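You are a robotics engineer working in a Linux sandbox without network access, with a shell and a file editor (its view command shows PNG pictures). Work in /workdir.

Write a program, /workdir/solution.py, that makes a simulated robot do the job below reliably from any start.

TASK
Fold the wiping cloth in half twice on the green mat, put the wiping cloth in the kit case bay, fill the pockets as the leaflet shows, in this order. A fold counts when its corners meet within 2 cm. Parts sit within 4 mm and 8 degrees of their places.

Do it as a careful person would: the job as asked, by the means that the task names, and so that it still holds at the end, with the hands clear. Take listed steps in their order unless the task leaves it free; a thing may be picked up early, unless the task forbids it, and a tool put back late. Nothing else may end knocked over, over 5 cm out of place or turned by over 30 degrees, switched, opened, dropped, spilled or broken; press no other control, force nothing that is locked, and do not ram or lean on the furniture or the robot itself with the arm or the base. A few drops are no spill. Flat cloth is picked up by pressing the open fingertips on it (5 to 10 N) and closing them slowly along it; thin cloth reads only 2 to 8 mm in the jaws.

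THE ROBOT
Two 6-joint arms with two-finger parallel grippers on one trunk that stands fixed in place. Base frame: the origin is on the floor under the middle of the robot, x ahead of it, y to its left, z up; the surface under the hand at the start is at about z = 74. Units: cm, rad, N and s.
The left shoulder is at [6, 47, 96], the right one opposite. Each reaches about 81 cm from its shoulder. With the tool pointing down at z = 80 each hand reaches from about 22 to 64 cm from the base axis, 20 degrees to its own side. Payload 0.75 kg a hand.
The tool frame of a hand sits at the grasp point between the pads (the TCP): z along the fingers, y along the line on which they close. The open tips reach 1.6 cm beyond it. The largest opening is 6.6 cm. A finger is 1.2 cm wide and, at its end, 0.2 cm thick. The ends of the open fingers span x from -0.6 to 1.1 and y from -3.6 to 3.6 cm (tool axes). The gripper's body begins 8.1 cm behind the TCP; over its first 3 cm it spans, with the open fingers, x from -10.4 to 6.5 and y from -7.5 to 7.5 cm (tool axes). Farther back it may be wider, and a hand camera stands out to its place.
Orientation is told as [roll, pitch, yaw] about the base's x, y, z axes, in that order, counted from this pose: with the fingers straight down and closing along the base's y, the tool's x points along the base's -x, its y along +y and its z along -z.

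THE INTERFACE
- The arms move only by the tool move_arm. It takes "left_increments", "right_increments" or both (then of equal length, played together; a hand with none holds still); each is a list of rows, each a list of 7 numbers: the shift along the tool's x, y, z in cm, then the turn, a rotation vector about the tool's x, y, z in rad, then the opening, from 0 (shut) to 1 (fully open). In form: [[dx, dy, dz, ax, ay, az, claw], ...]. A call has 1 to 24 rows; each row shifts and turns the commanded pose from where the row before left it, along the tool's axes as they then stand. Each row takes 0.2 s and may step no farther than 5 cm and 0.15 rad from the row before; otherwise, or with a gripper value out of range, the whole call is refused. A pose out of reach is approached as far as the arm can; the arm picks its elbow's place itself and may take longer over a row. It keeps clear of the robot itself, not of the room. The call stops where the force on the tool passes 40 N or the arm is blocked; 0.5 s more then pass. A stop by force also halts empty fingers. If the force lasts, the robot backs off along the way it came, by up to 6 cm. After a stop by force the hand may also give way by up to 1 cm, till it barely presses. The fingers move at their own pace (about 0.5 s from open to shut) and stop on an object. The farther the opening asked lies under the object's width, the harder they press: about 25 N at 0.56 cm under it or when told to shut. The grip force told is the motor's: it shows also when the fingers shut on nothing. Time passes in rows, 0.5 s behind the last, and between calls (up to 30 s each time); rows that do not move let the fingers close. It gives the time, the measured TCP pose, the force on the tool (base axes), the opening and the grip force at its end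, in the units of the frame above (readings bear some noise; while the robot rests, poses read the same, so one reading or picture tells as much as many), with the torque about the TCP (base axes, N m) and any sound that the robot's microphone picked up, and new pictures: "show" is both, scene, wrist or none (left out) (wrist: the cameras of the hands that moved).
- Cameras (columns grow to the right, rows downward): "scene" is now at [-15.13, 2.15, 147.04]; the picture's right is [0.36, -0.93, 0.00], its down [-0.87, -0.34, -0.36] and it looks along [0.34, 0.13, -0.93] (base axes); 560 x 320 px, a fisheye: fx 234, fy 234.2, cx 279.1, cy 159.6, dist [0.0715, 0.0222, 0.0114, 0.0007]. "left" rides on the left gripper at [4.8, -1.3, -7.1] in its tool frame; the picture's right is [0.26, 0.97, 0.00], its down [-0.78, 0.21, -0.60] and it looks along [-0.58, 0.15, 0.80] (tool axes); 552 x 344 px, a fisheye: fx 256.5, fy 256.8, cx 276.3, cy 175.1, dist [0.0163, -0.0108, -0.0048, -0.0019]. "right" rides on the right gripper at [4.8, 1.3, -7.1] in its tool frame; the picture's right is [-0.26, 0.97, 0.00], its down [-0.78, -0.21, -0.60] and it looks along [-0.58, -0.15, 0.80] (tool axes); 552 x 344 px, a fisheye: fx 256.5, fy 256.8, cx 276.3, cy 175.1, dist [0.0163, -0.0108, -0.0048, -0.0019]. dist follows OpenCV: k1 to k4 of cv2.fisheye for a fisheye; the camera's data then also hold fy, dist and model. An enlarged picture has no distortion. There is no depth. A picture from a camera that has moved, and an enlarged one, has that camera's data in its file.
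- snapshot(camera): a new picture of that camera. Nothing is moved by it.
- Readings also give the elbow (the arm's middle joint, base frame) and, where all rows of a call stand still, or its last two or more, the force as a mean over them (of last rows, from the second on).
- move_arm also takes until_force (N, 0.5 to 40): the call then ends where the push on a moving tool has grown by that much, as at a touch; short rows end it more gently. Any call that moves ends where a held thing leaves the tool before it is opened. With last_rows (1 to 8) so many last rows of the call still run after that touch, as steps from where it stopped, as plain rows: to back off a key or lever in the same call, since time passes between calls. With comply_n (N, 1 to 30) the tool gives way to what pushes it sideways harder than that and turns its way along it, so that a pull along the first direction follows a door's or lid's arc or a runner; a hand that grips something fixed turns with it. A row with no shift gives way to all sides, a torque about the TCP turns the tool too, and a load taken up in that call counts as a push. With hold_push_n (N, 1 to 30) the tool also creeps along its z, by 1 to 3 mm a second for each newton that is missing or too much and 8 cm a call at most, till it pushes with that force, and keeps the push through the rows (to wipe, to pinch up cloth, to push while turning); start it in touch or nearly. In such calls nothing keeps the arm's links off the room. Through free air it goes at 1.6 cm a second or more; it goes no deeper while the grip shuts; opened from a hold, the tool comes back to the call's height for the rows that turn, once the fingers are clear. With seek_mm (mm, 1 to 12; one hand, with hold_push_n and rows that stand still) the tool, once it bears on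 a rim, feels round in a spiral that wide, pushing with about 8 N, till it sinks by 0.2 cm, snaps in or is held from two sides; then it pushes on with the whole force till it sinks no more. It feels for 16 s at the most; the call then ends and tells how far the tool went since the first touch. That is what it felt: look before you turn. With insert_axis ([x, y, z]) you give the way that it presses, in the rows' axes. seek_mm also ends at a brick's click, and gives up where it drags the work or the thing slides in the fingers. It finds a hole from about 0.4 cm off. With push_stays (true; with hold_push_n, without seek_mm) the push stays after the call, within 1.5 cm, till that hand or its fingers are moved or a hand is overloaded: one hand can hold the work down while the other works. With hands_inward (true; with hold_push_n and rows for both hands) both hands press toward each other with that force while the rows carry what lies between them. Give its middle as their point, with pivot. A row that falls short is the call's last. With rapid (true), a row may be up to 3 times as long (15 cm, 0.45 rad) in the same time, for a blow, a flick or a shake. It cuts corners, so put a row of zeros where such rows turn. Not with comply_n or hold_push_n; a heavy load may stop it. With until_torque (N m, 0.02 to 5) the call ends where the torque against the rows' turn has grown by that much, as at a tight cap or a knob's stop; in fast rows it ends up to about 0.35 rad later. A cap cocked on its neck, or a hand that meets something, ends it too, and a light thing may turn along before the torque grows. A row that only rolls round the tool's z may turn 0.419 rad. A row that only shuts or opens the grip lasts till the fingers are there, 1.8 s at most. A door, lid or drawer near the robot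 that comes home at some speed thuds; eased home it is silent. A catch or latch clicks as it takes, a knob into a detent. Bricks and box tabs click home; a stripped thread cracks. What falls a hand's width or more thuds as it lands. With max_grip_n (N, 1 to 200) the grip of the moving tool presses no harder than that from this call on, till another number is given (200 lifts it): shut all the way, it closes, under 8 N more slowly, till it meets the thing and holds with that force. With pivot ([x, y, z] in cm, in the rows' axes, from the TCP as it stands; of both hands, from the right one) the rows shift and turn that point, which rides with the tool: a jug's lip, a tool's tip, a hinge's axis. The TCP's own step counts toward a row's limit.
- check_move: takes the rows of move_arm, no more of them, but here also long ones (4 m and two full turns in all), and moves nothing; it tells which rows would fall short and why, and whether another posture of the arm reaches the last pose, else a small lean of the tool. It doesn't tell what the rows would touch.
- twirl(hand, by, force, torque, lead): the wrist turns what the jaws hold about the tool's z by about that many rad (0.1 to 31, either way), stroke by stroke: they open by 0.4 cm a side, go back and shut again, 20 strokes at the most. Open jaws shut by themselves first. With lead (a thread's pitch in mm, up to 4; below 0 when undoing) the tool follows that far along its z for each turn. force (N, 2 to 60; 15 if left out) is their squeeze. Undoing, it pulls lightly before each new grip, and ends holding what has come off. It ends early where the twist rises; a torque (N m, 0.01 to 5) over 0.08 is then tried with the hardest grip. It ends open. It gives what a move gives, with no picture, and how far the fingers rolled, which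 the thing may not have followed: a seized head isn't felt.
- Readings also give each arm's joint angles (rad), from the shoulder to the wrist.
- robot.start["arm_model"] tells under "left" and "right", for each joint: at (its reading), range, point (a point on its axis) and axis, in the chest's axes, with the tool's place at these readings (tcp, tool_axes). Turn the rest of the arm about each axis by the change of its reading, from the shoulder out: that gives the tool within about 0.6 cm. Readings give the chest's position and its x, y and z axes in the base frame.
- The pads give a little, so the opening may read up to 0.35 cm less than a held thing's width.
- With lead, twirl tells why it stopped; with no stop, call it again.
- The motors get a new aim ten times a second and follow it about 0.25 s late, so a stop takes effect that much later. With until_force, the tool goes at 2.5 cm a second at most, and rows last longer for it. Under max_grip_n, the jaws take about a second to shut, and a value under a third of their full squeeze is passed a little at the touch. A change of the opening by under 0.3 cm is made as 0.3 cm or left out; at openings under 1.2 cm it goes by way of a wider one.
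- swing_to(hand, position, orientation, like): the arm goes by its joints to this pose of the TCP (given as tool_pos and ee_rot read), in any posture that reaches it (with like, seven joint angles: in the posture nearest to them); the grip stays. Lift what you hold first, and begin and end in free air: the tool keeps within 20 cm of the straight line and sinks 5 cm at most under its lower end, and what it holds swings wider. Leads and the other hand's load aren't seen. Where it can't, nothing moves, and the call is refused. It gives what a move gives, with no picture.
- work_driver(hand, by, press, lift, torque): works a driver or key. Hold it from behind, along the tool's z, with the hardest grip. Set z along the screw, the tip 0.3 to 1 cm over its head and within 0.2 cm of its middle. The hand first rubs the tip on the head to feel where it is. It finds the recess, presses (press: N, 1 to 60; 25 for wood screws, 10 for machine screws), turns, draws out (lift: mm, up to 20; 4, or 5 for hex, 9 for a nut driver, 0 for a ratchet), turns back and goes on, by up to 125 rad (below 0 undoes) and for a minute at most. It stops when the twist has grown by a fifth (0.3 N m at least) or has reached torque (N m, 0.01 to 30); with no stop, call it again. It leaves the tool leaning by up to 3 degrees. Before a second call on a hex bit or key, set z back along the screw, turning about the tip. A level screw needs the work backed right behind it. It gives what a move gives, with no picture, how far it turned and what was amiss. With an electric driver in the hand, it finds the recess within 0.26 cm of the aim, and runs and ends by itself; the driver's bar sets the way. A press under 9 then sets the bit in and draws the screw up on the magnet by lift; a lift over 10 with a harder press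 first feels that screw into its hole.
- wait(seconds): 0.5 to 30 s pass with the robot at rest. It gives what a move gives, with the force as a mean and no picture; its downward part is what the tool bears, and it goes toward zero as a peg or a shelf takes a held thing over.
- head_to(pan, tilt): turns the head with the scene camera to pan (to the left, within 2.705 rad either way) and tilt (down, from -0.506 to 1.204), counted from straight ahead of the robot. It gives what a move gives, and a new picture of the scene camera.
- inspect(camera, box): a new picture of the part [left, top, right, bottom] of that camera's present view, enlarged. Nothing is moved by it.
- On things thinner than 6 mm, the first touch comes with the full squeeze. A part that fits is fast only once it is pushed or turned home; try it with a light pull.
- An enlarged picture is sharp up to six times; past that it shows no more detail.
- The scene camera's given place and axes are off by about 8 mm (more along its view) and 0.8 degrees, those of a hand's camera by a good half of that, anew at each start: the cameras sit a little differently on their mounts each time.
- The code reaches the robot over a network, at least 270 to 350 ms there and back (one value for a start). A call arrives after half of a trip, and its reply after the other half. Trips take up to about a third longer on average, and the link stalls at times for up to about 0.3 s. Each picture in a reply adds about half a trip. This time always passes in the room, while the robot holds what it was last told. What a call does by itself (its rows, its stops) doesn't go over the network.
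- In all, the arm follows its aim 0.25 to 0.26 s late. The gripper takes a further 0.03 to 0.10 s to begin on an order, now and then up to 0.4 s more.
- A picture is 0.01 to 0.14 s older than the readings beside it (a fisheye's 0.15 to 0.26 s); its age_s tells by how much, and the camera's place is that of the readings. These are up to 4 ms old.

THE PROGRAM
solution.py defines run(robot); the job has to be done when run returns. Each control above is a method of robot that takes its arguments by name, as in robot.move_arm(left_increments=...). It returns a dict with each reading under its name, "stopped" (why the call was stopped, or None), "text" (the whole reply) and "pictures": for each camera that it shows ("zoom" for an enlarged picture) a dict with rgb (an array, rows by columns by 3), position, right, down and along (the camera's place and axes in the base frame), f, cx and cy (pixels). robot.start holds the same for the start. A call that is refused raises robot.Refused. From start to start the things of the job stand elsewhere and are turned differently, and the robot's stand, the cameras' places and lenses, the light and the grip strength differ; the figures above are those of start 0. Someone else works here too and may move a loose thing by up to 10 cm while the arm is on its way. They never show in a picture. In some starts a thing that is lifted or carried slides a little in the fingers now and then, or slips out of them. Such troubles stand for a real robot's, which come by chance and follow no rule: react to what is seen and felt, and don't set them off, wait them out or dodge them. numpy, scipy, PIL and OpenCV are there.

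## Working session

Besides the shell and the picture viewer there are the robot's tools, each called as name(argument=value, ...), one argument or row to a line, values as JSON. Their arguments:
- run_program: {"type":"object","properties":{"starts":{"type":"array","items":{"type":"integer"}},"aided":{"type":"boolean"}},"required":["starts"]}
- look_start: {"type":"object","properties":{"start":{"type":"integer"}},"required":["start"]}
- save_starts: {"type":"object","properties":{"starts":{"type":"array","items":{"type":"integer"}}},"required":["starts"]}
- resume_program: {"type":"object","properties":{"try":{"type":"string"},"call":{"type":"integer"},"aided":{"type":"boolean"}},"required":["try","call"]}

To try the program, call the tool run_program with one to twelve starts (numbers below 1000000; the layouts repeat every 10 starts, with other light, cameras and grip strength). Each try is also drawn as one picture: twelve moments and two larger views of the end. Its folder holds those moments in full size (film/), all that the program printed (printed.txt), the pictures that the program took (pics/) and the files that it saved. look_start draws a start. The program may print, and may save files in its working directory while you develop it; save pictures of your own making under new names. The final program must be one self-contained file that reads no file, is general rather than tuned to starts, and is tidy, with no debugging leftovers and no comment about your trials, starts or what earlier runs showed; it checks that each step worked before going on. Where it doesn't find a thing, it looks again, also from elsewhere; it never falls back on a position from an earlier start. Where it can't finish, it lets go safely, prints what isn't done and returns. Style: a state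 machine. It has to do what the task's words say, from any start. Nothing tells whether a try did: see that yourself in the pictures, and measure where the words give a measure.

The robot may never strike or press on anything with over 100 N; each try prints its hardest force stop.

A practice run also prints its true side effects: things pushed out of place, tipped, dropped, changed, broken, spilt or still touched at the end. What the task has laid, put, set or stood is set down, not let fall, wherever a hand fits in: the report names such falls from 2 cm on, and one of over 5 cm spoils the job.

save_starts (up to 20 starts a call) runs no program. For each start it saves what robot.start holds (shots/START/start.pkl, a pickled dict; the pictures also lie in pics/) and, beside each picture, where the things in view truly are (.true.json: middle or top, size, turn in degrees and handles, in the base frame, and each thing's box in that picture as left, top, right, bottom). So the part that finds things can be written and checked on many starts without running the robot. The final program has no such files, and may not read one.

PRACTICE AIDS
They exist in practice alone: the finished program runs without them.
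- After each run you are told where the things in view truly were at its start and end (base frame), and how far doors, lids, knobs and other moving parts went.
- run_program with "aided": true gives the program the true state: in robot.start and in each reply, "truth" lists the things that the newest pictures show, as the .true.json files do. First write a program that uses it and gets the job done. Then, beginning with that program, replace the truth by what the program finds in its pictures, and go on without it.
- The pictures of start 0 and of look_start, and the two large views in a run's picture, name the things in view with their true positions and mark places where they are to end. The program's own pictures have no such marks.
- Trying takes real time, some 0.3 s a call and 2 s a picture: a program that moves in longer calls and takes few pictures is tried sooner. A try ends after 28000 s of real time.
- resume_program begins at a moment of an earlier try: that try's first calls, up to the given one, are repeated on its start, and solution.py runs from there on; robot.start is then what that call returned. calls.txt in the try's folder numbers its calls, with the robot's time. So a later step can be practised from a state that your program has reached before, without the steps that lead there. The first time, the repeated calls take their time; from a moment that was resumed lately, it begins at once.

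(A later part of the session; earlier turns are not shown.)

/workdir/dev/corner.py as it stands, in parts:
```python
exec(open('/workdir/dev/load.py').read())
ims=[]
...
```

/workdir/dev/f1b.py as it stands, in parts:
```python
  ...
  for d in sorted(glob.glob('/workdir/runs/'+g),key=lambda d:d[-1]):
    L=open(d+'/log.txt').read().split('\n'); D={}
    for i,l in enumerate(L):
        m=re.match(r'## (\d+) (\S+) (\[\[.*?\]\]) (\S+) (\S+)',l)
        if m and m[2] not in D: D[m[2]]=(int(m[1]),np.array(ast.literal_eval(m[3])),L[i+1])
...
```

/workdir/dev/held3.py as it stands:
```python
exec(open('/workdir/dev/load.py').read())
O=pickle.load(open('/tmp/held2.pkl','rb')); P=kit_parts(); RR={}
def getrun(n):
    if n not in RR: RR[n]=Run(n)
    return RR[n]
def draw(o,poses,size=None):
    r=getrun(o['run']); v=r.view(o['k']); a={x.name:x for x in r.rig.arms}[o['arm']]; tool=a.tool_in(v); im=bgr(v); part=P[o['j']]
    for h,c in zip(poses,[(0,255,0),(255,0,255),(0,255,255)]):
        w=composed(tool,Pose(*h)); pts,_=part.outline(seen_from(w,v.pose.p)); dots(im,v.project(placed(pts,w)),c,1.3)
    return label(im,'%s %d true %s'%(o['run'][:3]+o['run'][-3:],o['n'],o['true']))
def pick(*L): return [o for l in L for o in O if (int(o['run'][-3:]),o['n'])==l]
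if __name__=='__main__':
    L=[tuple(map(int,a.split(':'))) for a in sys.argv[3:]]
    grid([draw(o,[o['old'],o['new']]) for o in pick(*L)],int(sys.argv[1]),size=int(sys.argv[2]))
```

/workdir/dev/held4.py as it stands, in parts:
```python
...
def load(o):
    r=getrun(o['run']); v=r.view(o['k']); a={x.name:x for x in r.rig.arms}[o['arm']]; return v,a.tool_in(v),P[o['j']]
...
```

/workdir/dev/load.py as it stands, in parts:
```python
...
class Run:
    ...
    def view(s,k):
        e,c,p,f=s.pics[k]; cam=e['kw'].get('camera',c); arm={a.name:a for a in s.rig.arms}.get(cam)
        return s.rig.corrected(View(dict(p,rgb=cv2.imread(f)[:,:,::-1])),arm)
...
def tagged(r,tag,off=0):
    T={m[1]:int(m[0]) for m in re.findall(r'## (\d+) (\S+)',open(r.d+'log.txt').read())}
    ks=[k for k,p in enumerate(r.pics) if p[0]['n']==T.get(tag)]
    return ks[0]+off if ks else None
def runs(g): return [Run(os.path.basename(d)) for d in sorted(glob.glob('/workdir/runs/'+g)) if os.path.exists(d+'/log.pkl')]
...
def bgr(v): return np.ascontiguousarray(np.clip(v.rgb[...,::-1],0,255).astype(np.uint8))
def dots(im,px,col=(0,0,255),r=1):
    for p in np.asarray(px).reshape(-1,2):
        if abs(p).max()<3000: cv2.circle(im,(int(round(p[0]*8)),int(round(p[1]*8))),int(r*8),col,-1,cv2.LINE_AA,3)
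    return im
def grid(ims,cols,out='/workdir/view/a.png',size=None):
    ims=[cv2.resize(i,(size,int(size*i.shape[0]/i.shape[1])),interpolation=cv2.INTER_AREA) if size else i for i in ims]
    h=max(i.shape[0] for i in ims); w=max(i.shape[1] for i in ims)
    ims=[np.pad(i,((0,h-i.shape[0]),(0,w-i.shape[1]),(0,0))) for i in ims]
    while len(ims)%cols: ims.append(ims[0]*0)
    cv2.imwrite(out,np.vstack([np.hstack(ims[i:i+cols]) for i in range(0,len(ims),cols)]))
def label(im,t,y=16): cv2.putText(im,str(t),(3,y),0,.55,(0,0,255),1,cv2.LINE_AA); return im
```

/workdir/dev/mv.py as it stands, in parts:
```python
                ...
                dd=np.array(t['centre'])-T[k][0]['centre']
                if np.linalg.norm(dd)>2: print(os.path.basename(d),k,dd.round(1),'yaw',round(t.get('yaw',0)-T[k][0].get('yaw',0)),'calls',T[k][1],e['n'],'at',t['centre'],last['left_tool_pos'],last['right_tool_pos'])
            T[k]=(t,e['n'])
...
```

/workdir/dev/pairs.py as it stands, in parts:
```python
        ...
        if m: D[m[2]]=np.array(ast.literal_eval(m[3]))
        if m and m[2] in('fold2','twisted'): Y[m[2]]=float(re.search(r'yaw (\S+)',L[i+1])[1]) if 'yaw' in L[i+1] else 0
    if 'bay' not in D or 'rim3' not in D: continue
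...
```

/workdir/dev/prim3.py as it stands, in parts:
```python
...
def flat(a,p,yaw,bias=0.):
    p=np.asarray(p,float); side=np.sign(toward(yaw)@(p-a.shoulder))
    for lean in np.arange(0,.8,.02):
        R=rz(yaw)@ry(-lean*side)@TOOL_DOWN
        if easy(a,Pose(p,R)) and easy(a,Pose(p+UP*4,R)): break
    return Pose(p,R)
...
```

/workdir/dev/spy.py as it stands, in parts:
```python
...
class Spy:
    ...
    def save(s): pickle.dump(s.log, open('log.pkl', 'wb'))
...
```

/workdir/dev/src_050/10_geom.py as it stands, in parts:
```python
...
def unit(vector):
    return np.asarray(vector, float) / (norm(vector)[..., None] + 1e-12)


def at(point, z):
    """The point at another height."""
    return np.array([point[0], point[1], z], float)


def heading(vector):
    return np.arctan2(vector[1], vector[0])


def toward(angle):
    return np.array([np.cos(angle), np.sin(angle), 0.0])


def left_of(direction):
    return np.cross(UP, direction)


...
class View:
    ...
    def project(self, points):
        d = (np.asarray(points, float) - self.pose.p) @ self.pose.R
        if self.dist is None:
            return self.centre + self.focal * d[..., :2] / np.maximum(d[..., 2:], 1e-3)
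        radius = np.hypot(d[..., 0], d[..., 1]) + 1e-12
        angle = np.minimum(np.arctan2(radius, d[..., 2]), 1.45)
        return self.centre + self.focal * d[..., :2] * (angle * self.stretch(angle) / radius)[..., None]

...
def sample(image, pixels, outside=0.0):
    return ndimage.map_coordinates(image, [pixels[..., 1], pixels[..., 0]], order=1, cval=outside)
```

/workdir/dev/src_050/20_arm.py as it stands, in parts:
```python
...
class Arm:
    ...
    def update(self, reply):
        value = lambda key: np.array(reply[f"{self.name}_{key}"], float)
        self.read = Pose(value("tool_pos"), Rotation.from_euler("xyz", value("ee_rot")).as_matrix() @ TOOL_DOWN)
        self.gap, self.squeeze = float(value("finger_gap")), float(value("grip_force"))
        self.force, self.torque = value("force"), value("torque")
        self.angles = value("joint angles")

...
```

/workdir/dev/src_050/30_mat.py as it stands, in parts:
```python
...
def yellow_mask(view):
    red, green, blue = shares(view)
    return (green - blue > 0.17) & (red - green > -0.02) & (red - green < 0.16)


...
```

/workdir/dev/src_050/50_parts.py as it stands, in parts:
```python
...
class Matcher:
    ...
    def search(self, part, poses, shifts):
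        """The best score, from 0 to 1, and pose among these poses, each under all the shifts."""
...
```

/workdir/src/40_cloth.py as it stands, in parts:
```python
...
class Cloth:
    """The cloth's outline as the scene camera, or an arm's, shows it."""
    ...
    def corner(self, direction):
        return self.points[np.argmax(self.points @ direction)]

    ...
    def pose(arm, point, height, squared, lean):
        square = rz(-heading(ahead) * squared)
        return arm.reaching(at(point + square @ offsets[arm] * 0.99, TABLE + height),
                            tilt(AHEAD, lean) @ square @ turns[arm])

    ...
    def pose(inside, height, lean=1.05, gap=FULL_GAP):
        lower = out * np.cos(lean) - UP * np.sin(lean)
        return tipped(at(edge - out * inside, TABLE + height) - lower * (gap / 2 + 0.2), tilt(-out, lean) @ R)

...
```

```bash
cd /workdir; grep -l "late0" runs/*/log.txt | cut -c6-8 | uniq -c; cat dev/load.py; cat dev/held5.py; cat > /tmp/i.py <<'E'
exec(open('/workdir/dev/load.py').read())
import ast
num=lambda l:[float(x) for x in re.findall(r'-?\d+\.\d*(?:e-?\d+)?',l.replace('float64',''))]
X=[]
for run in sys.argv[1:]:
  for d in sorted(glob.glob('/workdir/runs/%s*'%run),key=lambda d:int(d.split('start')[1])):
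    L=open(d+'/log.txt').read().split('\n'); D={}; Y={}; F={}; late=None
    for i,l in enumerate(L):
        m=re.match(r'## (\d+) (\S+) (\[\[.*?\]\]) (\S+) (\S+)',l)
        if m: D[m[2]]=np.array(ast.literal_eval(m[3]))
        if m and m[2] in('fold2','twisted'): Y[m[2]]=float(re.search(r'yaw (\S+)',L[i+1])[1]) if 'yaw' in L[i+1] else 0
        if l.startswith('holds'): hold=num(l)
        if l.startswith('FLAP'): F[l.split()[1]]=np.array(num(l.split(None,2)[2])[:6]).reshape(2,3)
        if l.startswith('late '): late=num(l)
    if 'fold2' not in D or late is None or 'laid2' not in F: continue
    C=D['fold2']; a=toward(Y['fold2']); v=C[[1,2]].mean(0)-C[[0,3]].mean(0)
    T=D['turned']; a0=unit(at(T[[0,3]].mean(0)-T[[1,2]].mean(0),0)); w=D['laid2'][[1,2]].mean(0)-D['laid2'][[0,3]].mean(0)
    row=[hold[0],F['shut'][:,0].mean(),F['lift2'][:,0].mean(),F['laid2'][:,0].mean(),late[0],late[2],w@a0,v@a, hold[1],-F['shut'][:,2].mean(),-F['lift2'][:,2].mean(),late[1],late[3],-w@left_of(a0),-v@left_of(a)]
    X.append(row); print(d[-12:].replace('_start',' '),' '.join('%5.2f'%x for x in row))
print('hold shut lift2 laid2 tgt aim dlaid dfin | hold shut lift2 tgt aim laid fin')
X=np.array(X); np.save('/tmp/X.npy',X)
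def fit(y,cols,names):
    A=np.c_[np.array(cols).T,np.ones(len(y))]; c=np.linalg.lstsq(A,y,rcond=None)[0]; print(dict(zip(names+['c'],c.round(2))),'sd',y.std().round(2),'->',(y-A@c).std().round(2))
h,s,l2,la,t,am,dl,df,H,S,L2,Tg,Am,Dl,Df=X.T
fit(df,[s-h,t,am],['e','t','a']); fit(df,[l2-h,t,am],['e','t','a']); fit(df,[s,h,t,am],['s','h','t','a']); fit(df,[dl],['dl']); fit(df,[h],['h'])
fit(Df,[S,H,Tg,Am],['S','H','T','A']); fit(Df,[Dl],['dl'])
E
python3 /tmp/i.py 043 044 045 046 047 049 051
```

```text
     12 047
     11 049
     11 050
      4 051
import pickle,json,glob,os,sys,cv2,numpy as np
G={}; exec(''.join(open(f).read() for f in sorted(glob.glob('/workdir/src/[1-8]*.py'))),G); globals().update(G)
np.set_printoptions(precision=2,suppress=True,linewidth=220)
class Run:
    def __init__(s,name):
        s.d='/workdir/runs/'+name+'/'; s.start=pickle.load(open(s.d+'start.pkl','rb')); s.log=pickle.load(open(s.d+'log.pkl','rb'))
        s.rig=Rig(s); s.mat,s.rig.scene_error,E=pickle.load(open(s.d+'cal.pkl','rb'))
        for a,(e,r) in zip(s.rig.arms,E): a.error,a.rise=e,r
        files=sorted((f for f in glob.glob(s.d+'pics/*.png') if not os.path.basename(f).startswith('000')),key=lambda f:int(os.path.basename(f).split('_')[0])); s.pics=[]
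        for e in s.log:
            for c,p in e['pics'].items():
                if files: s.pics.append((e,c,p,files.pop(0)))
    def view(s,k):
        e,c,p,f=s.pics[k]; cam=e['kw'].get('camera',c); arm={a.name:a for a in s.rig.arms}.get(cam)
        return s.rig.corrected(View(dict(p,rgb=cv2.imread(f)[:,:,::-1])),arm)
    def truth(s,k): return {t['name']:t for t in s.pics[k][0]['r'].get('truth') or []}
    def zooms(s): return [k for k,p in enumerate(s.pics) if p[1]=='zoom']
import re
NAMES=['air duster can','swab tube','solvent bottle','grease stick','wipes box','ferrule cleaner','eye loupe','dust cap pot']
def tagged(r,tag,off=0):
    T={m[1]:int(m[0]) for m in re.findall(r'## (\d+) (\S+)',open(r.d+'log.txt').read())}
    ks=[k for k,p in enumerate(r.pics) if p[0]['n']==T.get(tag)]
    return ks[0]+off if ks else None
def runs(g): return [Run(os.path.basename(d)) for d in sorted(glob.glob('/workdir/runs/'+g)) if os.path.exists(d+'/log.pkl')]
def alltruth(r,n=1e9):
    T={}
    for rep in [r.start]+[e['r'] for e in r.log if e['n']<=n]: T.update({t['name']:t for t in rep.get('truth') or []})
    return T
def bgr(v): return np.ascontiguousarray(np.clip(v.rgb[...,::-1],0,255).astype(np.uint8))
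def dots(im,px,col=(0,0,255),r=1):
    for p in np.asarray(px).reshape(-1,2):
        if abs(p).max()<3000: cv2.circle(im,(int(round(p[0]*8)),int(round(p[1]*8))),int(r*8),col,-1,cv2.LINE_AA,3)
    return im
def grid(ims,cols,out='/workdir/view/a.png',size=None):
    ims=[cv2.resize(i,(size,int(size*i.shape[0]/i.shape[1])),interpolation=cv2.INTER_AREA) if size else i for i in ims]
    h=max(i.shape[0] for i in ims); w=max(i.shape[1] for i in ims)
    ims=[np.pad(i,((0,h-i.shape[0]),(0,w-i.shape[1]),(0,0))) for i in ims]
    while len(ims)%cols: ims.append(ims[0]*0)
    cv2.imwrite(out,np.vstack([np.hstack(ims[i:i+cols]) for i in range(0,len(ims),cols)]))
def label(im,t,y=16): cv2.putText(im,str(t),(3,y),0,.55,(0,0,255),1,cv2.LINE_AA); return im
exec(open('/workdir/dev/held3.py').read().split("if __name__")[0])
import time
from multiprocessing import Pool
LOG=[]; G['note']=lambda *a:LOG.append(a)
def tiltof(w): return np.degrees(np.arccos(np.clip(w.R[2,2],-1,1)))
def one(a):
    o,kind=a; r=getrun(o['run']); v=r.view(o['k']); tool={x.name:x for x in r.rig.arms}[o['arm']].tool_in(v); part=P[o['j']]
    held=Pose(*o['old']); floor=TABLE+3.6+min(1,TABLE+3.6-composed(tool,held).p[2]) if o['sunk'] else 0; piv=placed(UP*(part.hold+1),held); h=held
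    if kind[0]=='r': Q=ry(np.radians(kind[1])); h=Pose(piv+Q@(held.p-piv),Q@held.R)
    if kind[0]=='s': h=Pose(held.p+tool.R.T@UP*kind[1],held.R)
    new=pose_in_hand(v,tool,part,h,floor,not o['pocket']); w=composed(tool,new)
    return dict(o=o,kind=kind,tilt=tiltof(w),ev=LOG[-1][1],foot=w.p-composed(tool,held).p,dr=np.degrees(turn_of(new.R@held.R.T)))
if __name__=='__main__':
    rng=np.random.default_rng(1); good=[o for o in O if abs(o['t0']-o['true'])<4 and (o['j']<7 or rng.random()<.4)]
    K=[('r',12),('r',-12),('r',25),('r',-25),('s',.5),('s',1.2)]
    jobs=[(o,('0',0)) for o in good if o['sunk'] or o['pocket']]+[(o,K[rng.integers(6)]) for o in good if o['sunk']]+[(o,K[rng.integers(4,6)]) for o in good if o['pocket'] and rng.random()<.5]
    jobs.sort(key=lambda a:a[0]['run']); t=time.time(); print(len(jobs))
    with Pool(2) as p: R=p.map(one,jobs,20)
    pickle.dump(R,open('/tmp/held5.pkl','wb')); print(time.time()-t)Traceback (most recent call last):
  File "/tmp/i.py", line 18, in <module>
    row=[hold[0],F['shut'][:,0].mean(),F['lift2'][:,0].mean(),F['laid2'][:,0].mean(),late[0],late[2],w@a0,v@a, hold[1],-F['shut'][:,2].mean(),-F['lift2'][:,2].mean(),late[1],late[3],-w@left_of(a0),-v@left_of(a)]
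         ^^^^
NameError: name 'hold' is not defined
```

```bash
cd /workdir; grep -E "hold|late|FLAP" runs/047_start*0/log.txt | head -12 | cut -c1-170; grep -E "^hold|late " runs/049_start426/log.txt | head; sed -i "s/late=None/late=None; hold=None/; s/or late is None or/or late is None or hold is None or len(hold)<2 or/" /tmp/i.py;  python3 /tmp/i.py 047 049 051
```

```text
runs/047_start130/log.txt:FLAP shut [ 2.33 -0.57 -3.31] [ 2.68 -0.65 -4.14] 0.24 0.0
runs/047_start130/log.txt:FLAP lift2 [ 2.27 -0.59 -3.3 ] [ 2.63 -0.44 -4.16] 0.24 0.3
runs/047_start130/log.txt:## 111 late2 [[54.7, 3.3, 74.1], [47.7, 4.2, 84.1], [47.5, 3.3, 84.3], [53.9, 3.0, 74.3]] 0.29 84.3 pairs [ 0.9  0.9 12.2 11.9] diag [12.5 11.7]
runs/047_start130/log.txt:late [-0.2   0.44]
runs/047_start130/log.txt:## 113 late1 [[54.7, 2.9, 74.1], [51.4, 4.2, 79.6], [51.1, 3.2, 79.8], [53.9, 2.7, 74.3]] 0.26 79.8 pairs [0.8 1.1 6.5 6.2] diag [6.7 6. ] max 6
runs/047_start130/log.txt:late [-0.28  0.4 ]
runs/047_start130/log.txt:## 115 late0 [[55.1, 2.9, 74.1], [52.8, 3.7, 78.7], [52.5, 2.6, 78.7], [54.3, 2.4, 74.2]] 0.26 78.7 pairs [0.9 1.1 5.2 4.9] diag [5.3 4.9] max 5
runs/047_start130/log.txt:late [-0.44  0.43]
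runs/047_start130/log.txt:FLAP laid2 [ 2.67 -0.07 -3.01] [ 2.34  0.59 -3.88] 0.23 0.3
runs/047_start130/log.txt:late [-0.89  0.03] aimed -0.7171292451328162
runs/047_start130/log.txt:FLAP free2 [ 2.66 -0.04 -3.03] [ 2.25  0.68 -3.98] 0.23 2.8
runs/047_start220/log.txt:FLAP shut [ 2.98 -0.64 -2.6 ] [ 3.46 -0.44 -3.37] 0.24 0.0
holds (np.float64(3.8000000000000034), np.float64(3.0149999999999997))
late [ 0.34 -1.41] aimed [-5.19  1.41]
late [ 0.19 -1.27] aimed [-1.42  0.2 ]
late [ 0.29 -0.76] aimed [-0.07 -0.11]
late [ 0.19 -0.82] aimed [ 0.29 -0.22]
049 360  3.25  3.25  3.26  3.00  0.06 -0.01 -0.35  0.24  3.10  2.72  2.65 -0.87  0.02 -1.32  0.47
049 371  2.15  2.00  1.83  1.41  1.07 -0.75 -0.25 -0.36  3.55  3.65  3.38 -0.18  0.42 -1.26  0.06
049 382  3.60  3.34  3.28  2.94 -0.60  0.18 -1.32 -0.21  3.24  3.11  3.04 -0.34 -0.19 -0.66  0.66
049 393  3.80  2.69  2.54  3.19 -0.73  0.29 -1.10 -0.50  2.92  2.54  2.25 -0.33 -0.05 -1.34  0.08
049 404  2.20  2.12  1.97  1.38  0.60  0.03 -0.24  0.62  3.64  3.86  3.89 -0.40  0.01 -0.59  0.49
049 426  3.80  3.58  3.53  3.05  0.19  0.29 -0.46  0.05  3.01  2.22  2.21 -0.82 -0.22 -1.26  0.30
049 437  3.90  3.46  3.29  3.07  0.27  0.06 -0.63 -0.11  3.19  2.67  2.58 -0.48 -0.07 -1.11  0.53
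049 448  3.65  3.72  3.60  2.08 -0.18  0.31 -1.63 -0.33  3.46  3.18  2.80 -0.77 -0.09 -0.70  0.85
049 459  3.60  4.37  4.31  2.53  1.10 -0.06 -0.08  0.48  3.33  2.67  2.61 -0.93  0.21 -1.01  0.47
049 464  2.70  2.46  2.38  1.75  0.48  0.36 -0.47  0.04  3.73  4.07  4.10  0.33 -0.42 -1.39  0.25
049 476  4.40  3.57  3.59  3.20  0.08  0.07 -1.18 -0.67  2.65  2.31  2.01 -1.40  0.14 -0.82  0.91
51 1001  3.35  3.14  3.12  2.82  0.05  0.21 -0.41  0.20  3.36  2.83  2.76  0.78  0.01 -1.97 -0.67
51 1005  2.75  3.78  3.59  2.51  0.56  0.18  0.31  0.79  3.50  2.94  2.79 -1.02  0.30 -1.05  0.53
51 1010  2.45  2.91  2.82  2.57  0.14  0.02  0.31  0.79  4.22  3.71  3.62 -0.86  0.10 -0.72  0.53
51 1014  2.65  2.65  2.50  1.70  0.28  0.24 -0.54  0.15  3.72  3.54  3.55  0.11  0.13 -1.33 -0.17
hold shut lift2 laid2 tgt aim dlaid dfin | hold shut lift2 tgt aim laid fin
{'e': np.float64(0.64), 't': np.float64(0.1), 'a': np.float64(0.34), 'c': np.float64(0.08)} sd 0.44 -> 0.25
{'e': np.float64(0.63), 't': np.float64(0.13), 'a': np.float64(0.35), 'c': np.float64(0.13)} sd 0.44 -> 0.26
{'s': np.float64(0.54), 'h': np.float64(-0.79), 't': np.float64(0.05), 'a': np.float64(0.5), 'c': np.float64(0.84)} sd 0.44 -> 0.22
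{'dl': np.float64(0.67), 'c': np.float64(0.44)} sd 0.44 -> 0.25
{'h': np.float64(-0.37), 'c': np.float64(1.28)} sd 0.44 -> 0.36
{'S': np.float64(0.45), 'H': np.float64(-0.36), 'T': np.float64(-0.77), 'A': np.float64(-0.61), 'c': np.float64(-0.17)} sd 0.39 -> 0.13
{'dl': np.float64(0.93), 'c': np.float64(1.38)} sd 0.39 -> 0.2
```

```bash
cd /workdir; cat > /tmp/j.py <<'E'
exec(open('/workdir/dev/load.py').read())
import ast
def truthof(r,tag):
    m=re.findall(r'## (\d+) %s (\[\[.*?\]\])'%tag,open(r.d+'log.txt').read()); return np.array(ast.literal_eval(m[-1][1])) if m else None
class Fake:
    def __init__(s,v): s.v=v
    def zoom(s,*a): return s.v
if __name__=='__main__':
  ims=[]; X=[]
  for r in runs('047*')+runs('049*')+runs('051*'):
    k=tagged(r,'late0'); T=truthof(r,'turned')
    if k is None or T is None: continue
    a=unit(at(T[[0,3]].mean(0)-T[[1,2]].mean(0),0)); s=left_of(a); row=[]
    for tag in ('late2','late1','late0'):
        k=tagged(r,tag); C=truthof(r,tag); c=C[[0,3]].mean(0)
        kh=k if r.pics[k][0]['kw']['camera']=='right' else k-1
        try: h=Cloth(Fake(r.view(kh)),c,9,yaw=heading(a)).corner(a-s)-c
        except Exception: h=np.full(3,np.nan)
        g=np.full(3,np.nan)
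        if kh!=k: g=Cloth(Fake(r.view(k)),c-a*7,5,width=11,yaw=heading(a)).corner(-s)-c
        row+=[h@a,h@s,g@s]
    ka=tagged(r,'aim'); 
    if ka is not None:
        C=truthof(r,'aim'); c0=C[[0,3]].mean(0); g=Cloth(Fake(r.view(ka)),c0+s*4,14,width=22,yaw=heading(a)).corner(a-s)-c0; row+=[g@a,g@s,(c-c0)@a,(c-c0)@s]
    else: row+=[np.nan]*4
    print(r.d[-12:],' '.join('%5.2f'%x for x in row)); X.append(row)
    if r.d[-13:-1] in('49_start459','51_start1001','51_start1005','049_start459','049_start476','049_start371','049_start393'):
        for kk in (kh,k):
            v=r.view(kk); ims.append(label(dots(bgr(v),v.project(truthof(r,'late0')),r=4),r.d[-12:]))
  X=np.array(X); print(np.nanmean(X,0),np.nanstd(X,0)); grid(ims,4,size=460)
E
python3 /tmp/j.py
```

```text
47_start125/  0.60  0.30   nan  0.75  0.60   nan  0.45  0.30   nan  0.35  0.05  0.41 -0.24
47_start130/ -0.15  0.15   nan  0.45  0.75   nan  0.30  0.75   nan -0.10  0.20  1.21 -0.16
47_start142/  0.30  0.30   nan  0.45  0.30   nan  0.15  0.15   nan  0.20  0.50  0.25 -0.30
47_start153/ -0.30  0.45   nan -0.15  0.45   nan -0.30  0.45   nan -0.70  0.05  0.05 -0.10
47_start164/  0.75  0.75   nan  0.60  0.75   nan  0.60  0.75   nan  0.35  0.65 -0.09 -0.30
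47_start175/  0.90  0.60   nan  0.45  0.30   nan  0.00 -0.15   nan  0.35  0.35  0.19 -0.25
47_start186/ -0.75 -1.80   nan -0.75 -2.25   nan -0.90 -2.25   nan -0.40 -0.40  0.89  0.28
47_start197/  0.15  0.15   nan  0.15  0.15   nan  0.15  0.15   nan -0.10  0.20  1.10  0.06
47_start208/  0.75  1.05   nan  0.60  1.05   nan  0.60  1.05   nan  0.20  0.35  0.50 -0.19
47_start219/  1.20  0.90   nan  0.90  0.75   nan  0.90  0.90   nan  0.65  0.35  0.35  0.09
47_start220/  0.15  0.45   nan  0.15  0.45   nan  0.15  0.75   nan  0.35  0.65  1.63  0.40
47_start231/  0.45  0.90   nan  0.75  1.20   nan  0.45  1.05   nan  0.20  0.65 -0.30 -0.40
49_start360/  0.15  0.45 -0.85  0.00  0.15 -0.55  0.00  0.15 -0.25 -0.10  0.35  0.36 -0.87
49_start371/ -1.05 -0.30 -0.40  1.20  1.95 -0.10  0.90  1.50  0.20 -1.45 -0.55  0.02 -0.85
49_start382/ -0.60 -1.20 -0.55 -0.60 -1.20 -0.25 -0.60 -1.20 -0.40 -0.85 -1.15  0.35  0.04
49_start393/ -0.30  0.45 -0.25 -0.45  0.45 -0.25 -0.60  0.30 -0.10 -0.85  0.05  0.50  0.03
49_start404/  0.60  0.60 -0.25  0.60  0.45 -0.10  0.60  0.45 -0.25  0.20  0.50  0.05  0.00
49_start426/  0.30 -0.15 -1.15  0.30 -0.15 -1.00  0.45  0.00 -0.70  0.05 -0.25  0.04 -0.40
49_start437/  0.15  0.30 -0.25  0.15  0.30 -0.40  0.15  0.45 -0.25 -0.10  0.35  0.15 -0.05
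49_start448/  0.15 -0.60 -1.45 -0.30 -0.90 -1.00 -0.30 -0.90 -1.00 -0.40 -1.00  0.96  0.42
49_start459/  0.90  0.30 -0.70  1.05  0.60 -0.70  0.75  0.45 -0.85  0.80  0.20  0.35  0.03
49_start464/  0.75  0.90  0.50  0.45  0.60  0.50  0.75  0.90  0.50  0.35  0.80  0.10 -0.05
49_start476/  0.15 -1.20 -1.45  0.15 -1.05 -1.30  0.15 -0.90 -1.00 -0.25 -1.30  0.15 -0.15
1_start1001/  0.15  0.45  0.20  0.15  0.45  0.50  0.15  0.30  0.95  0.20  0.65 -0.23 -0.64
1_start1005/  0.75  0.00 -0.70  0.60  0.00 -0.70  0.60  0.00 -0.85  0.50  0.20  0.60  0.09
1_start1010/  0.15  0.45 -0.70  0.30  0.75 -0.70  0.30  0.75 -0.85  0.20  0.50  0.74  0.19
1_start1014/  0.75  0.90  0.05  0.75  0.90  0.20  0.75  0.90  0.20  0.20  0.65  0.10 -0.10
[ 0.26  0.21 -0.53  0.32  0.29 -0.39  0.24  0.26 -0.31 -0.01  0.13  0.39 -0.13] [0.53 0.69 0.54 0.47 0.82 0.52 0.46 0.78 0.57 0.5  0.56 0.45 0.31]
```

View /workdir/view/a.png

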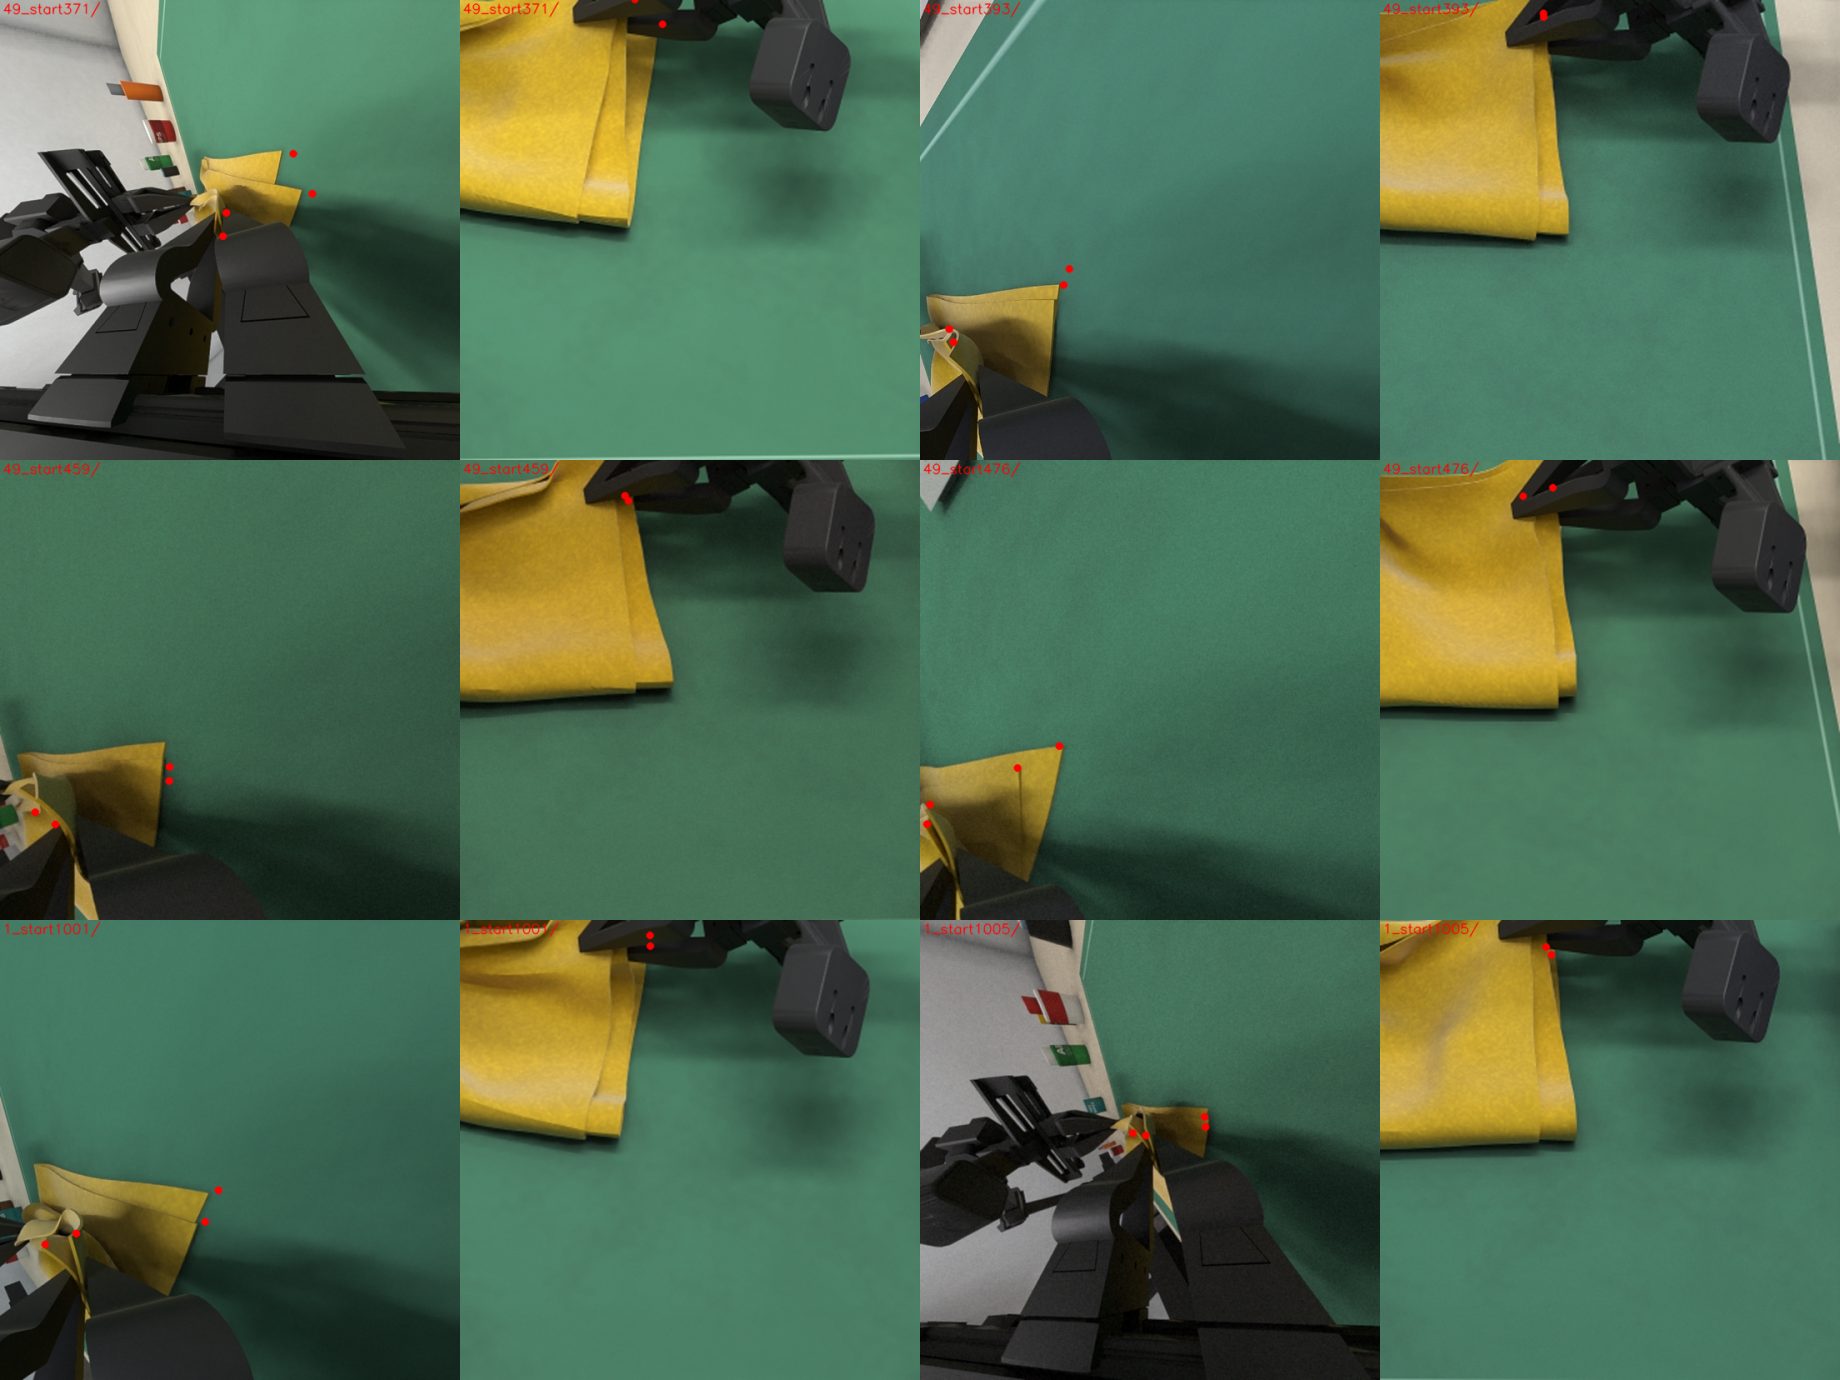

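```bash
cd /workdir; cat > /tmp/k.py <<'E'
exec(open('/tmp/j.py').read().split("if __name__")[0])
def side_line(v,corner,a,lo=3,hi=10,to=-1):
    s=left_of(a); c=Cloth(Fake(v),corner-a*7,9,width=11,yaw=heading(a)); o=(c.points-corner)@np.c_[a,s]
    b=np.arange(-hi,-lo+.01,.5); e=[o[abs(o[:,0]-x)<.25,1].min(initial=9) for x in b]
    return np.polyval(np.polyfit(b,e,1),to)
ims=[]; X=[]
for r in runs('049*')+runs('051*'):
    k=tagged(r,'late0'); T=truthof(r,'turned')
    if k is None or T is None: continue
    a=unit(at(T[[0,3]].mean(0)-T[[1,2]].mean(0),0)); row=[]
    for tag in ('late1','late0'):
        k=tagged(r,tag); c=at(truthof(r,tag)[[0,3]].mean(0),0)
        row+=[side_line(r.view(k),c,a,*p) for p in ((3,9,0),(4,9,0),(5,10,0),(4,9,-2),(4,6,-5))]
    print(r.d[-12:],' '.join('%5.2f'%x for x in row)); X.append(row)
    k=tagged(r,'held'); C=truthof(r,'held')
    if len(ims)<24:
      for kk in (k-1,k):
        v=r.view(kk); px=v.project(C[[1,2]]); im=dots(bgr(v),px,r=3 if kk<k else 1.5)
        if kk==k: x,y=px.mean(0).astype(int); im=np.pad(im,((120,120),(120,120),(0,0)))[y:y+240,x:x+240].copy()
        ims.append(label(cv2.resize(im,(320,320)),r.d[-12:]))
X=np.array(X); print(X.mean(0),X.std(0)); grid(ims,6)
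E
python3 /tmp/k.py
```

```text
49_start360/ -0.50 -0.47 -0.35 -0.50 -0.55 -0.38 -0.25 -0.25 -0.25 -0.25
49_start371/ -0.67 -0.77 -0.71 -0.51 -0.13 -0.76 -0.77 -0.75 -0.41  0.14
49_start382/ -0.85 -1.40 -1.25 -0.96 -0.31 -1.39 -1.37 -1.30 -0.95 -0.31
49_start393/ -0.24 -0.25 -0.25 -0.25 -0.25 -0.17 -0.10 -0.10 -0.10 -0.10
49_start404/ -0.10 -0.10  0.06 -0.10 -0.10 -0.05 -0.02  0.10 -0.05 -0.10
49_start426/ -0.79 -0.83 -0.73 -0.87 -0.94 -0.83 -0.85 -0.67 -0.78 -0.67
49_start437/ -0.13 -0.44 -0.09 -0.39 -0.31 -0.31 -0.25 -0.09 -0.25 -0.25
49_start448/ -1.01 -1.08 -0.92 -1.03 -0.94 -1.45 -1.43 -1.11 -1.24 -0.97
49_start459/ -0.12 -0.11  0.05 -0.24 -0.43 -0.32 -0.22  0.03 -0.35 -0.55
49_start464/  0.18  0.21  0.36  0.32  0.47  0.14  0.12  0.31  0.25  0.44
49_start476/ -1.11 -1.05 -1.10 -1.11 -1.21 -1.00 -1.00 -0.91 -1.00 -1.00
1_start1001/ -0.04 -0.14 -0.07  0.10  0.44 -0.10 -0.12  0.03  0.29  0.89
1_start1005/ -0.27 -0.20 -0.11 -0.32 -0.52 -0.20 -0.12 -0.39 -0.28 -0.52
1_start1010/ -0.14 -0.13  0.08 -0.24 -0.40 -0.06 -0.01  0.17 -0.17 -0.40
1_start1014/  0.02  0.10  0.20  0.13  0.17  0.06  0.02  0.06  0.10  0.20
[-0.38 -0.44 -0.32 -0.4  -0.33 -0.46 -0.43 -0.32 -0.35 -0.23] [0.39 0.46 0.48 0.42 0.46 0.49 0.5  0.49 0.44 0.49]
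```

View /workdir/view/a.png

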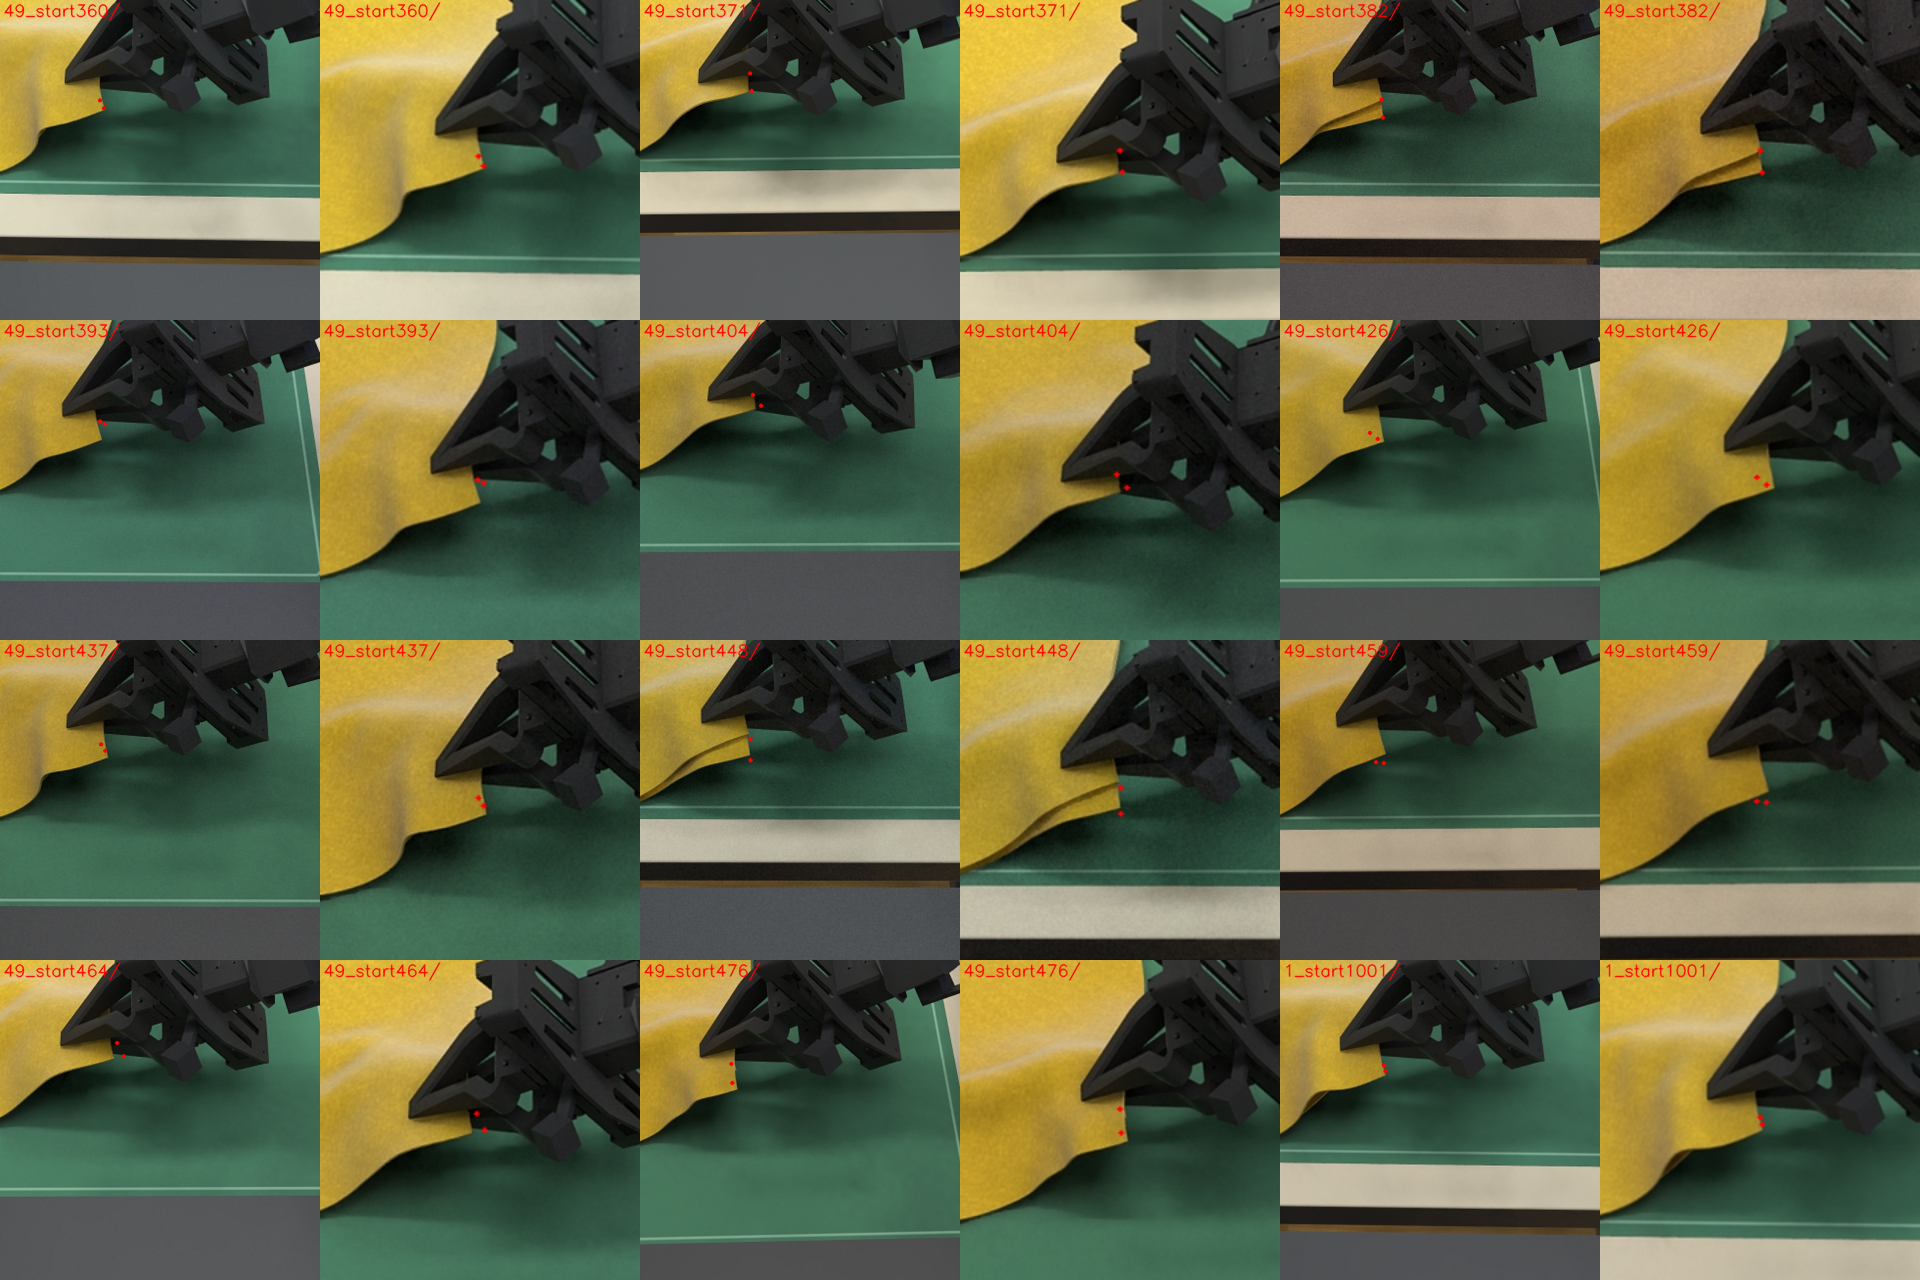

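```bash
cd /workdir; sed -n 1,30p src/30_mat.py; cat > /tmp/l.py <<'E'
exec(open('/tmp/j.py').read().split("if __name__")[0])
num=lambda l:[float(x) for x in re.findall(r'-?\d+\.\d*(?:e-?\d+)?',l.replace('float64',''))]
def measure(v,arm):
    beside,behind=np.meshgrid(np.arange(-1,7,.05),np.arange(-1.5,6.5,.05))
    points=arm.tip+np.stack([beside,np.full_like(beside,-.5),-behind],-1)@arm.pose.R.T
    cloth=sample(ndimage.binary_opening(yellow_mask(v),iterations=2).astype(np.float32),v.project(points))>.5
    c=np.argmax((beside+behind+9)*cloth*(beside>.5))
    finger=ndimage.binary_opening(~cloth,iterations=3)&(beside<2.2)&(behind<1.5)
    t=np.argmax((beside*.6-behind+9)*finger)
    return np.array([beside.flat[c],behind.flat[c],beside.flat[t],behind.flat[t]]),points.reshape(-1,3)[[c,t]]
ims=[];X=[]
for r in runs('047*')+runs('049*')+runs('051*')+runs('050*'):
    k=tagged(r,'held'); txt=open(r.d+'log.txt').read()
    if k is None or 'holds' not in txt: continue
    k-=1; n=r.pics[k][0]['n']; rep=[e['r'] for e in r.log if e['n']<n and 'right_tool_pos' in e['r']][-1]; arm=r.rig.right; arm.update(rep)
    v=r.view(k); m,P=measure(v,arm); hold=num(re.search('holds.*',txt)[0]); late=num(re.findall('late \[.*',txt)[-1])
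    C=truthof(r,'fold2'); d=np.full(2,np.nan)
    if C is not None:
        a=toward(float(re.search(r'MISS2.*yaw (\S+)',txt)[1])); w=C[[1,2]].mean(0)-C[[0,3]].mean(0); d=np.array([w@a,-w@left_of(a)])
    X.append([*m,*hold,*late[:4],*d]); print(r.d[-14:],np.array(X[-1]))
    px=v.project(P); x,y=px.mean(0).astype(int); ims.append(label(np.pad(dots(bgr(v),px,r=3),((120,120),(120,120),(0,0)))[y:y+240,x:x+240].copy(),r.d[-12:]))
grid(ims,8); X=np.array(X); np.save('/tmp/X2.npy',X); X=X[~np.isnan(X[:,-1])]
def fit(y,cols,names):
    A=np.c_[np.array(cols).T,np.ones(len(y))]; c=np.linalg.lstsq(A,y,rcond=None)[0]; print(dict(zip(names+['c'],c.round(2).tolist())),'sd',y.std().round(2),'->',(y-A@c).std().round(2))
cb,ch,tb,th,h0,h1,tx,ty,ax,ay,df,Df=X.T
fit(df,[tb],['tb']); fit(df,[tb,h0],['tb','h']); fit(df,[tb,h0,ax],['tb','h','a']); fit(Df,[th,h1,ty,ay],['th','h1','ty','ay'])
E
python3 /tmp/l.py
```

```text
# ---------------------------------------------------------------- colours and edges

def shares(view):
    """Red, green and blue as shares of each pixel's brightness."""
    return np.moveaxis(view.rgb / (view.rgb.sum(-1, keepdims=True) + 30), -1, 0)


def greenness(view):
    red, green, _ = shares(view)
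    return 3 * (green - red)


def yellow_mask(view):
    red, green, blue = shares(view)
    return (green - blue > 0.17) & (red - green > -0.02) & (red - green < 0.16)


def blue_mask(view):
    red, green, blue = shares(view)
    return (blue - green > 0.08) & (blue - red > 0.15)


def largest(mask):
    labels, count = ndimage.label(mask)
    return labels == 1 + np.argmax(np.bincount(labels.ravel())[1:]) if count else mask


def pixels_of(mask):
/049_start360/ [ 3.7   2.95  0.55 -0.35  3.25  3.1   0.06 -0.87 -0.01  0.02  0.24  0.47]
/049_start371/ [ 2.6   3.45  2.15 -1.4   2.15  3.55  1.07 -0.18 -0.75  0.42 -0.36  0.06]
/049_start382/ [ 4.05  3.1   0.25 -0.7   3.6   3.24 -0.6  -0.34  0.18 -0.19 -0.21  0.66]
/049_start393/ [ 4.25  2.75  1.3  -0.2   3.8   2.92 -0.73 -0.33  0.29 -0.05 -0.5   0.08]
/049_start404/ [ 2.6   3.6   0.9  -0.2   2.2   3.64  0.6  -0.4   0.03  0.01  0.62  0.49]
/049_start426/ [ 4.25  2.85  0.8  -0.15  3.8   3.01  0.19 -0.82  0.29 -0.22  0.05  0.3 ]
/049_start437/ [ 4.35  3.05  0.8  -0.4   3.9   3.19  0.27 -0.48  0.06 -0.07 -0.11  0.53]
/049_start448/ [ 4.2   3.25  0.55 -0.25  3.65  3.46 -0.18 -0.77  0.31 -0.09 -0.33  0.85]
/049_start459/ [ 4.1   3.15  0.45 -0.25  3.6   3.33  1.1  -0.93 -0.06  0.21  0.48  0.47]
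/049_start464/ [ 3.2   3.6   0.9  -0.45  2.7   3.73  0.48  0.33  0.36 -0.42  0.04  0.25]
/049_start476/ [ 4.85  2.45  1.15 -0.2   4.4   2.65  0.08 -1.4   0.07  0.14 -0.83  0.78]
051_start1001/ [ 3.8   2.85  0.65 -0.4   3.35  3.36  0.05  0.78  0.21  0.01  0.2  -0.67]
051_start1005/ [ 3.15  3.05  0.2  -0.45  2.75  3.5   0.56 -1.02  0.18  0.3   0.79  0.53]
051_start1010/ [ 2.9   3.8   0.25 -0.85  2.45  4.22  0.14 -0.86  0.02  0.1   0.79  0.53]
051_start1014/ [ 3.1   3.25  0.75 -0.5   2.65  3.72  0.28  0.11  0.24  0.13  0.15 -0.17]
050_start1000/ [ 2.75  3.6   0.5  -0.3   2.25  4.08 53.47  2.83  0.39  0.19   nan   nan]
050_start1001/ [ 3.9   2.4   0.6  -0.5   3.45  2.96 55.54 -2.52  0.34  0.1    nan   nan]
050_start1002/ [ 4.3   2.95  0.45 -0.35  3.85  3.45 56.15 -3.24  0.32  0.22   nan   nan]
050_start1003/ [ 3.85  3.15  1.   -0.5   3.4   3.63 56.06 -2.16  0.62  0.27   nan   nan]
050_start1004/ [ 3.45  2.95  0.75  0.    3.    3.45 55.47 -3.46  0.15  0.15   nan   nan]
050_start1005/ [ 3.35  3.25  0.1  -0.5   2.9   3.72 55.47 -2.5   0.23  0.02   nan   nan]
050_start1006/ [ 4.05  3.2   0.75 -0.55  3.6   3.68 56.19 -3.03 -0.01  0.19   nan   nan]
050_start1008/ [ 3.4   3.35  0.25 -0.6   2.95  3.81 55.74 -3.68 -0.27  0.01   nan   nan]
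050_start1009/ [ 3.9   2.85  0.85  0.    3.4   3.41 54.91 -2.11  0.26  0.2    nan   nan]
050_start1010/ [ 2.4   3.6   0.25 -0.85  1.9   4.08 53.55  3.33  0.01  0.23   nan   nan]
050_start1014/ [ 3.1   3.5   0.8  -0.45  2.65  3.95 55.74 -2.78 -0.04  0.18   nan   nan]
{'tb': -0.56, 'c': 0.5} sd 0.46 -> 0.37
{'tb': -0.64, 'h': -0.46, 'c': 2.05} sd 0.46 -> 0.22
{'tb': -0.72, 'h': -0.43, 'a': -0.27, 'c': 2.03} sd 0.46 -> 0.21
{'th': -0.23, 'h1': 0.15, 'ty': -0.71, 'ay': -0.87, 'c': -0.58} sd 0.38 -> 0.16/tmp/l.py:16: SyntaxWarning: invalid escape sequence '\['
  v=r.view(k); m,P=measure(v,arm); hold=num(re.search('holds.*',txt)[0]); late=num(re.findall('late \[.*',txt)[-1])
```

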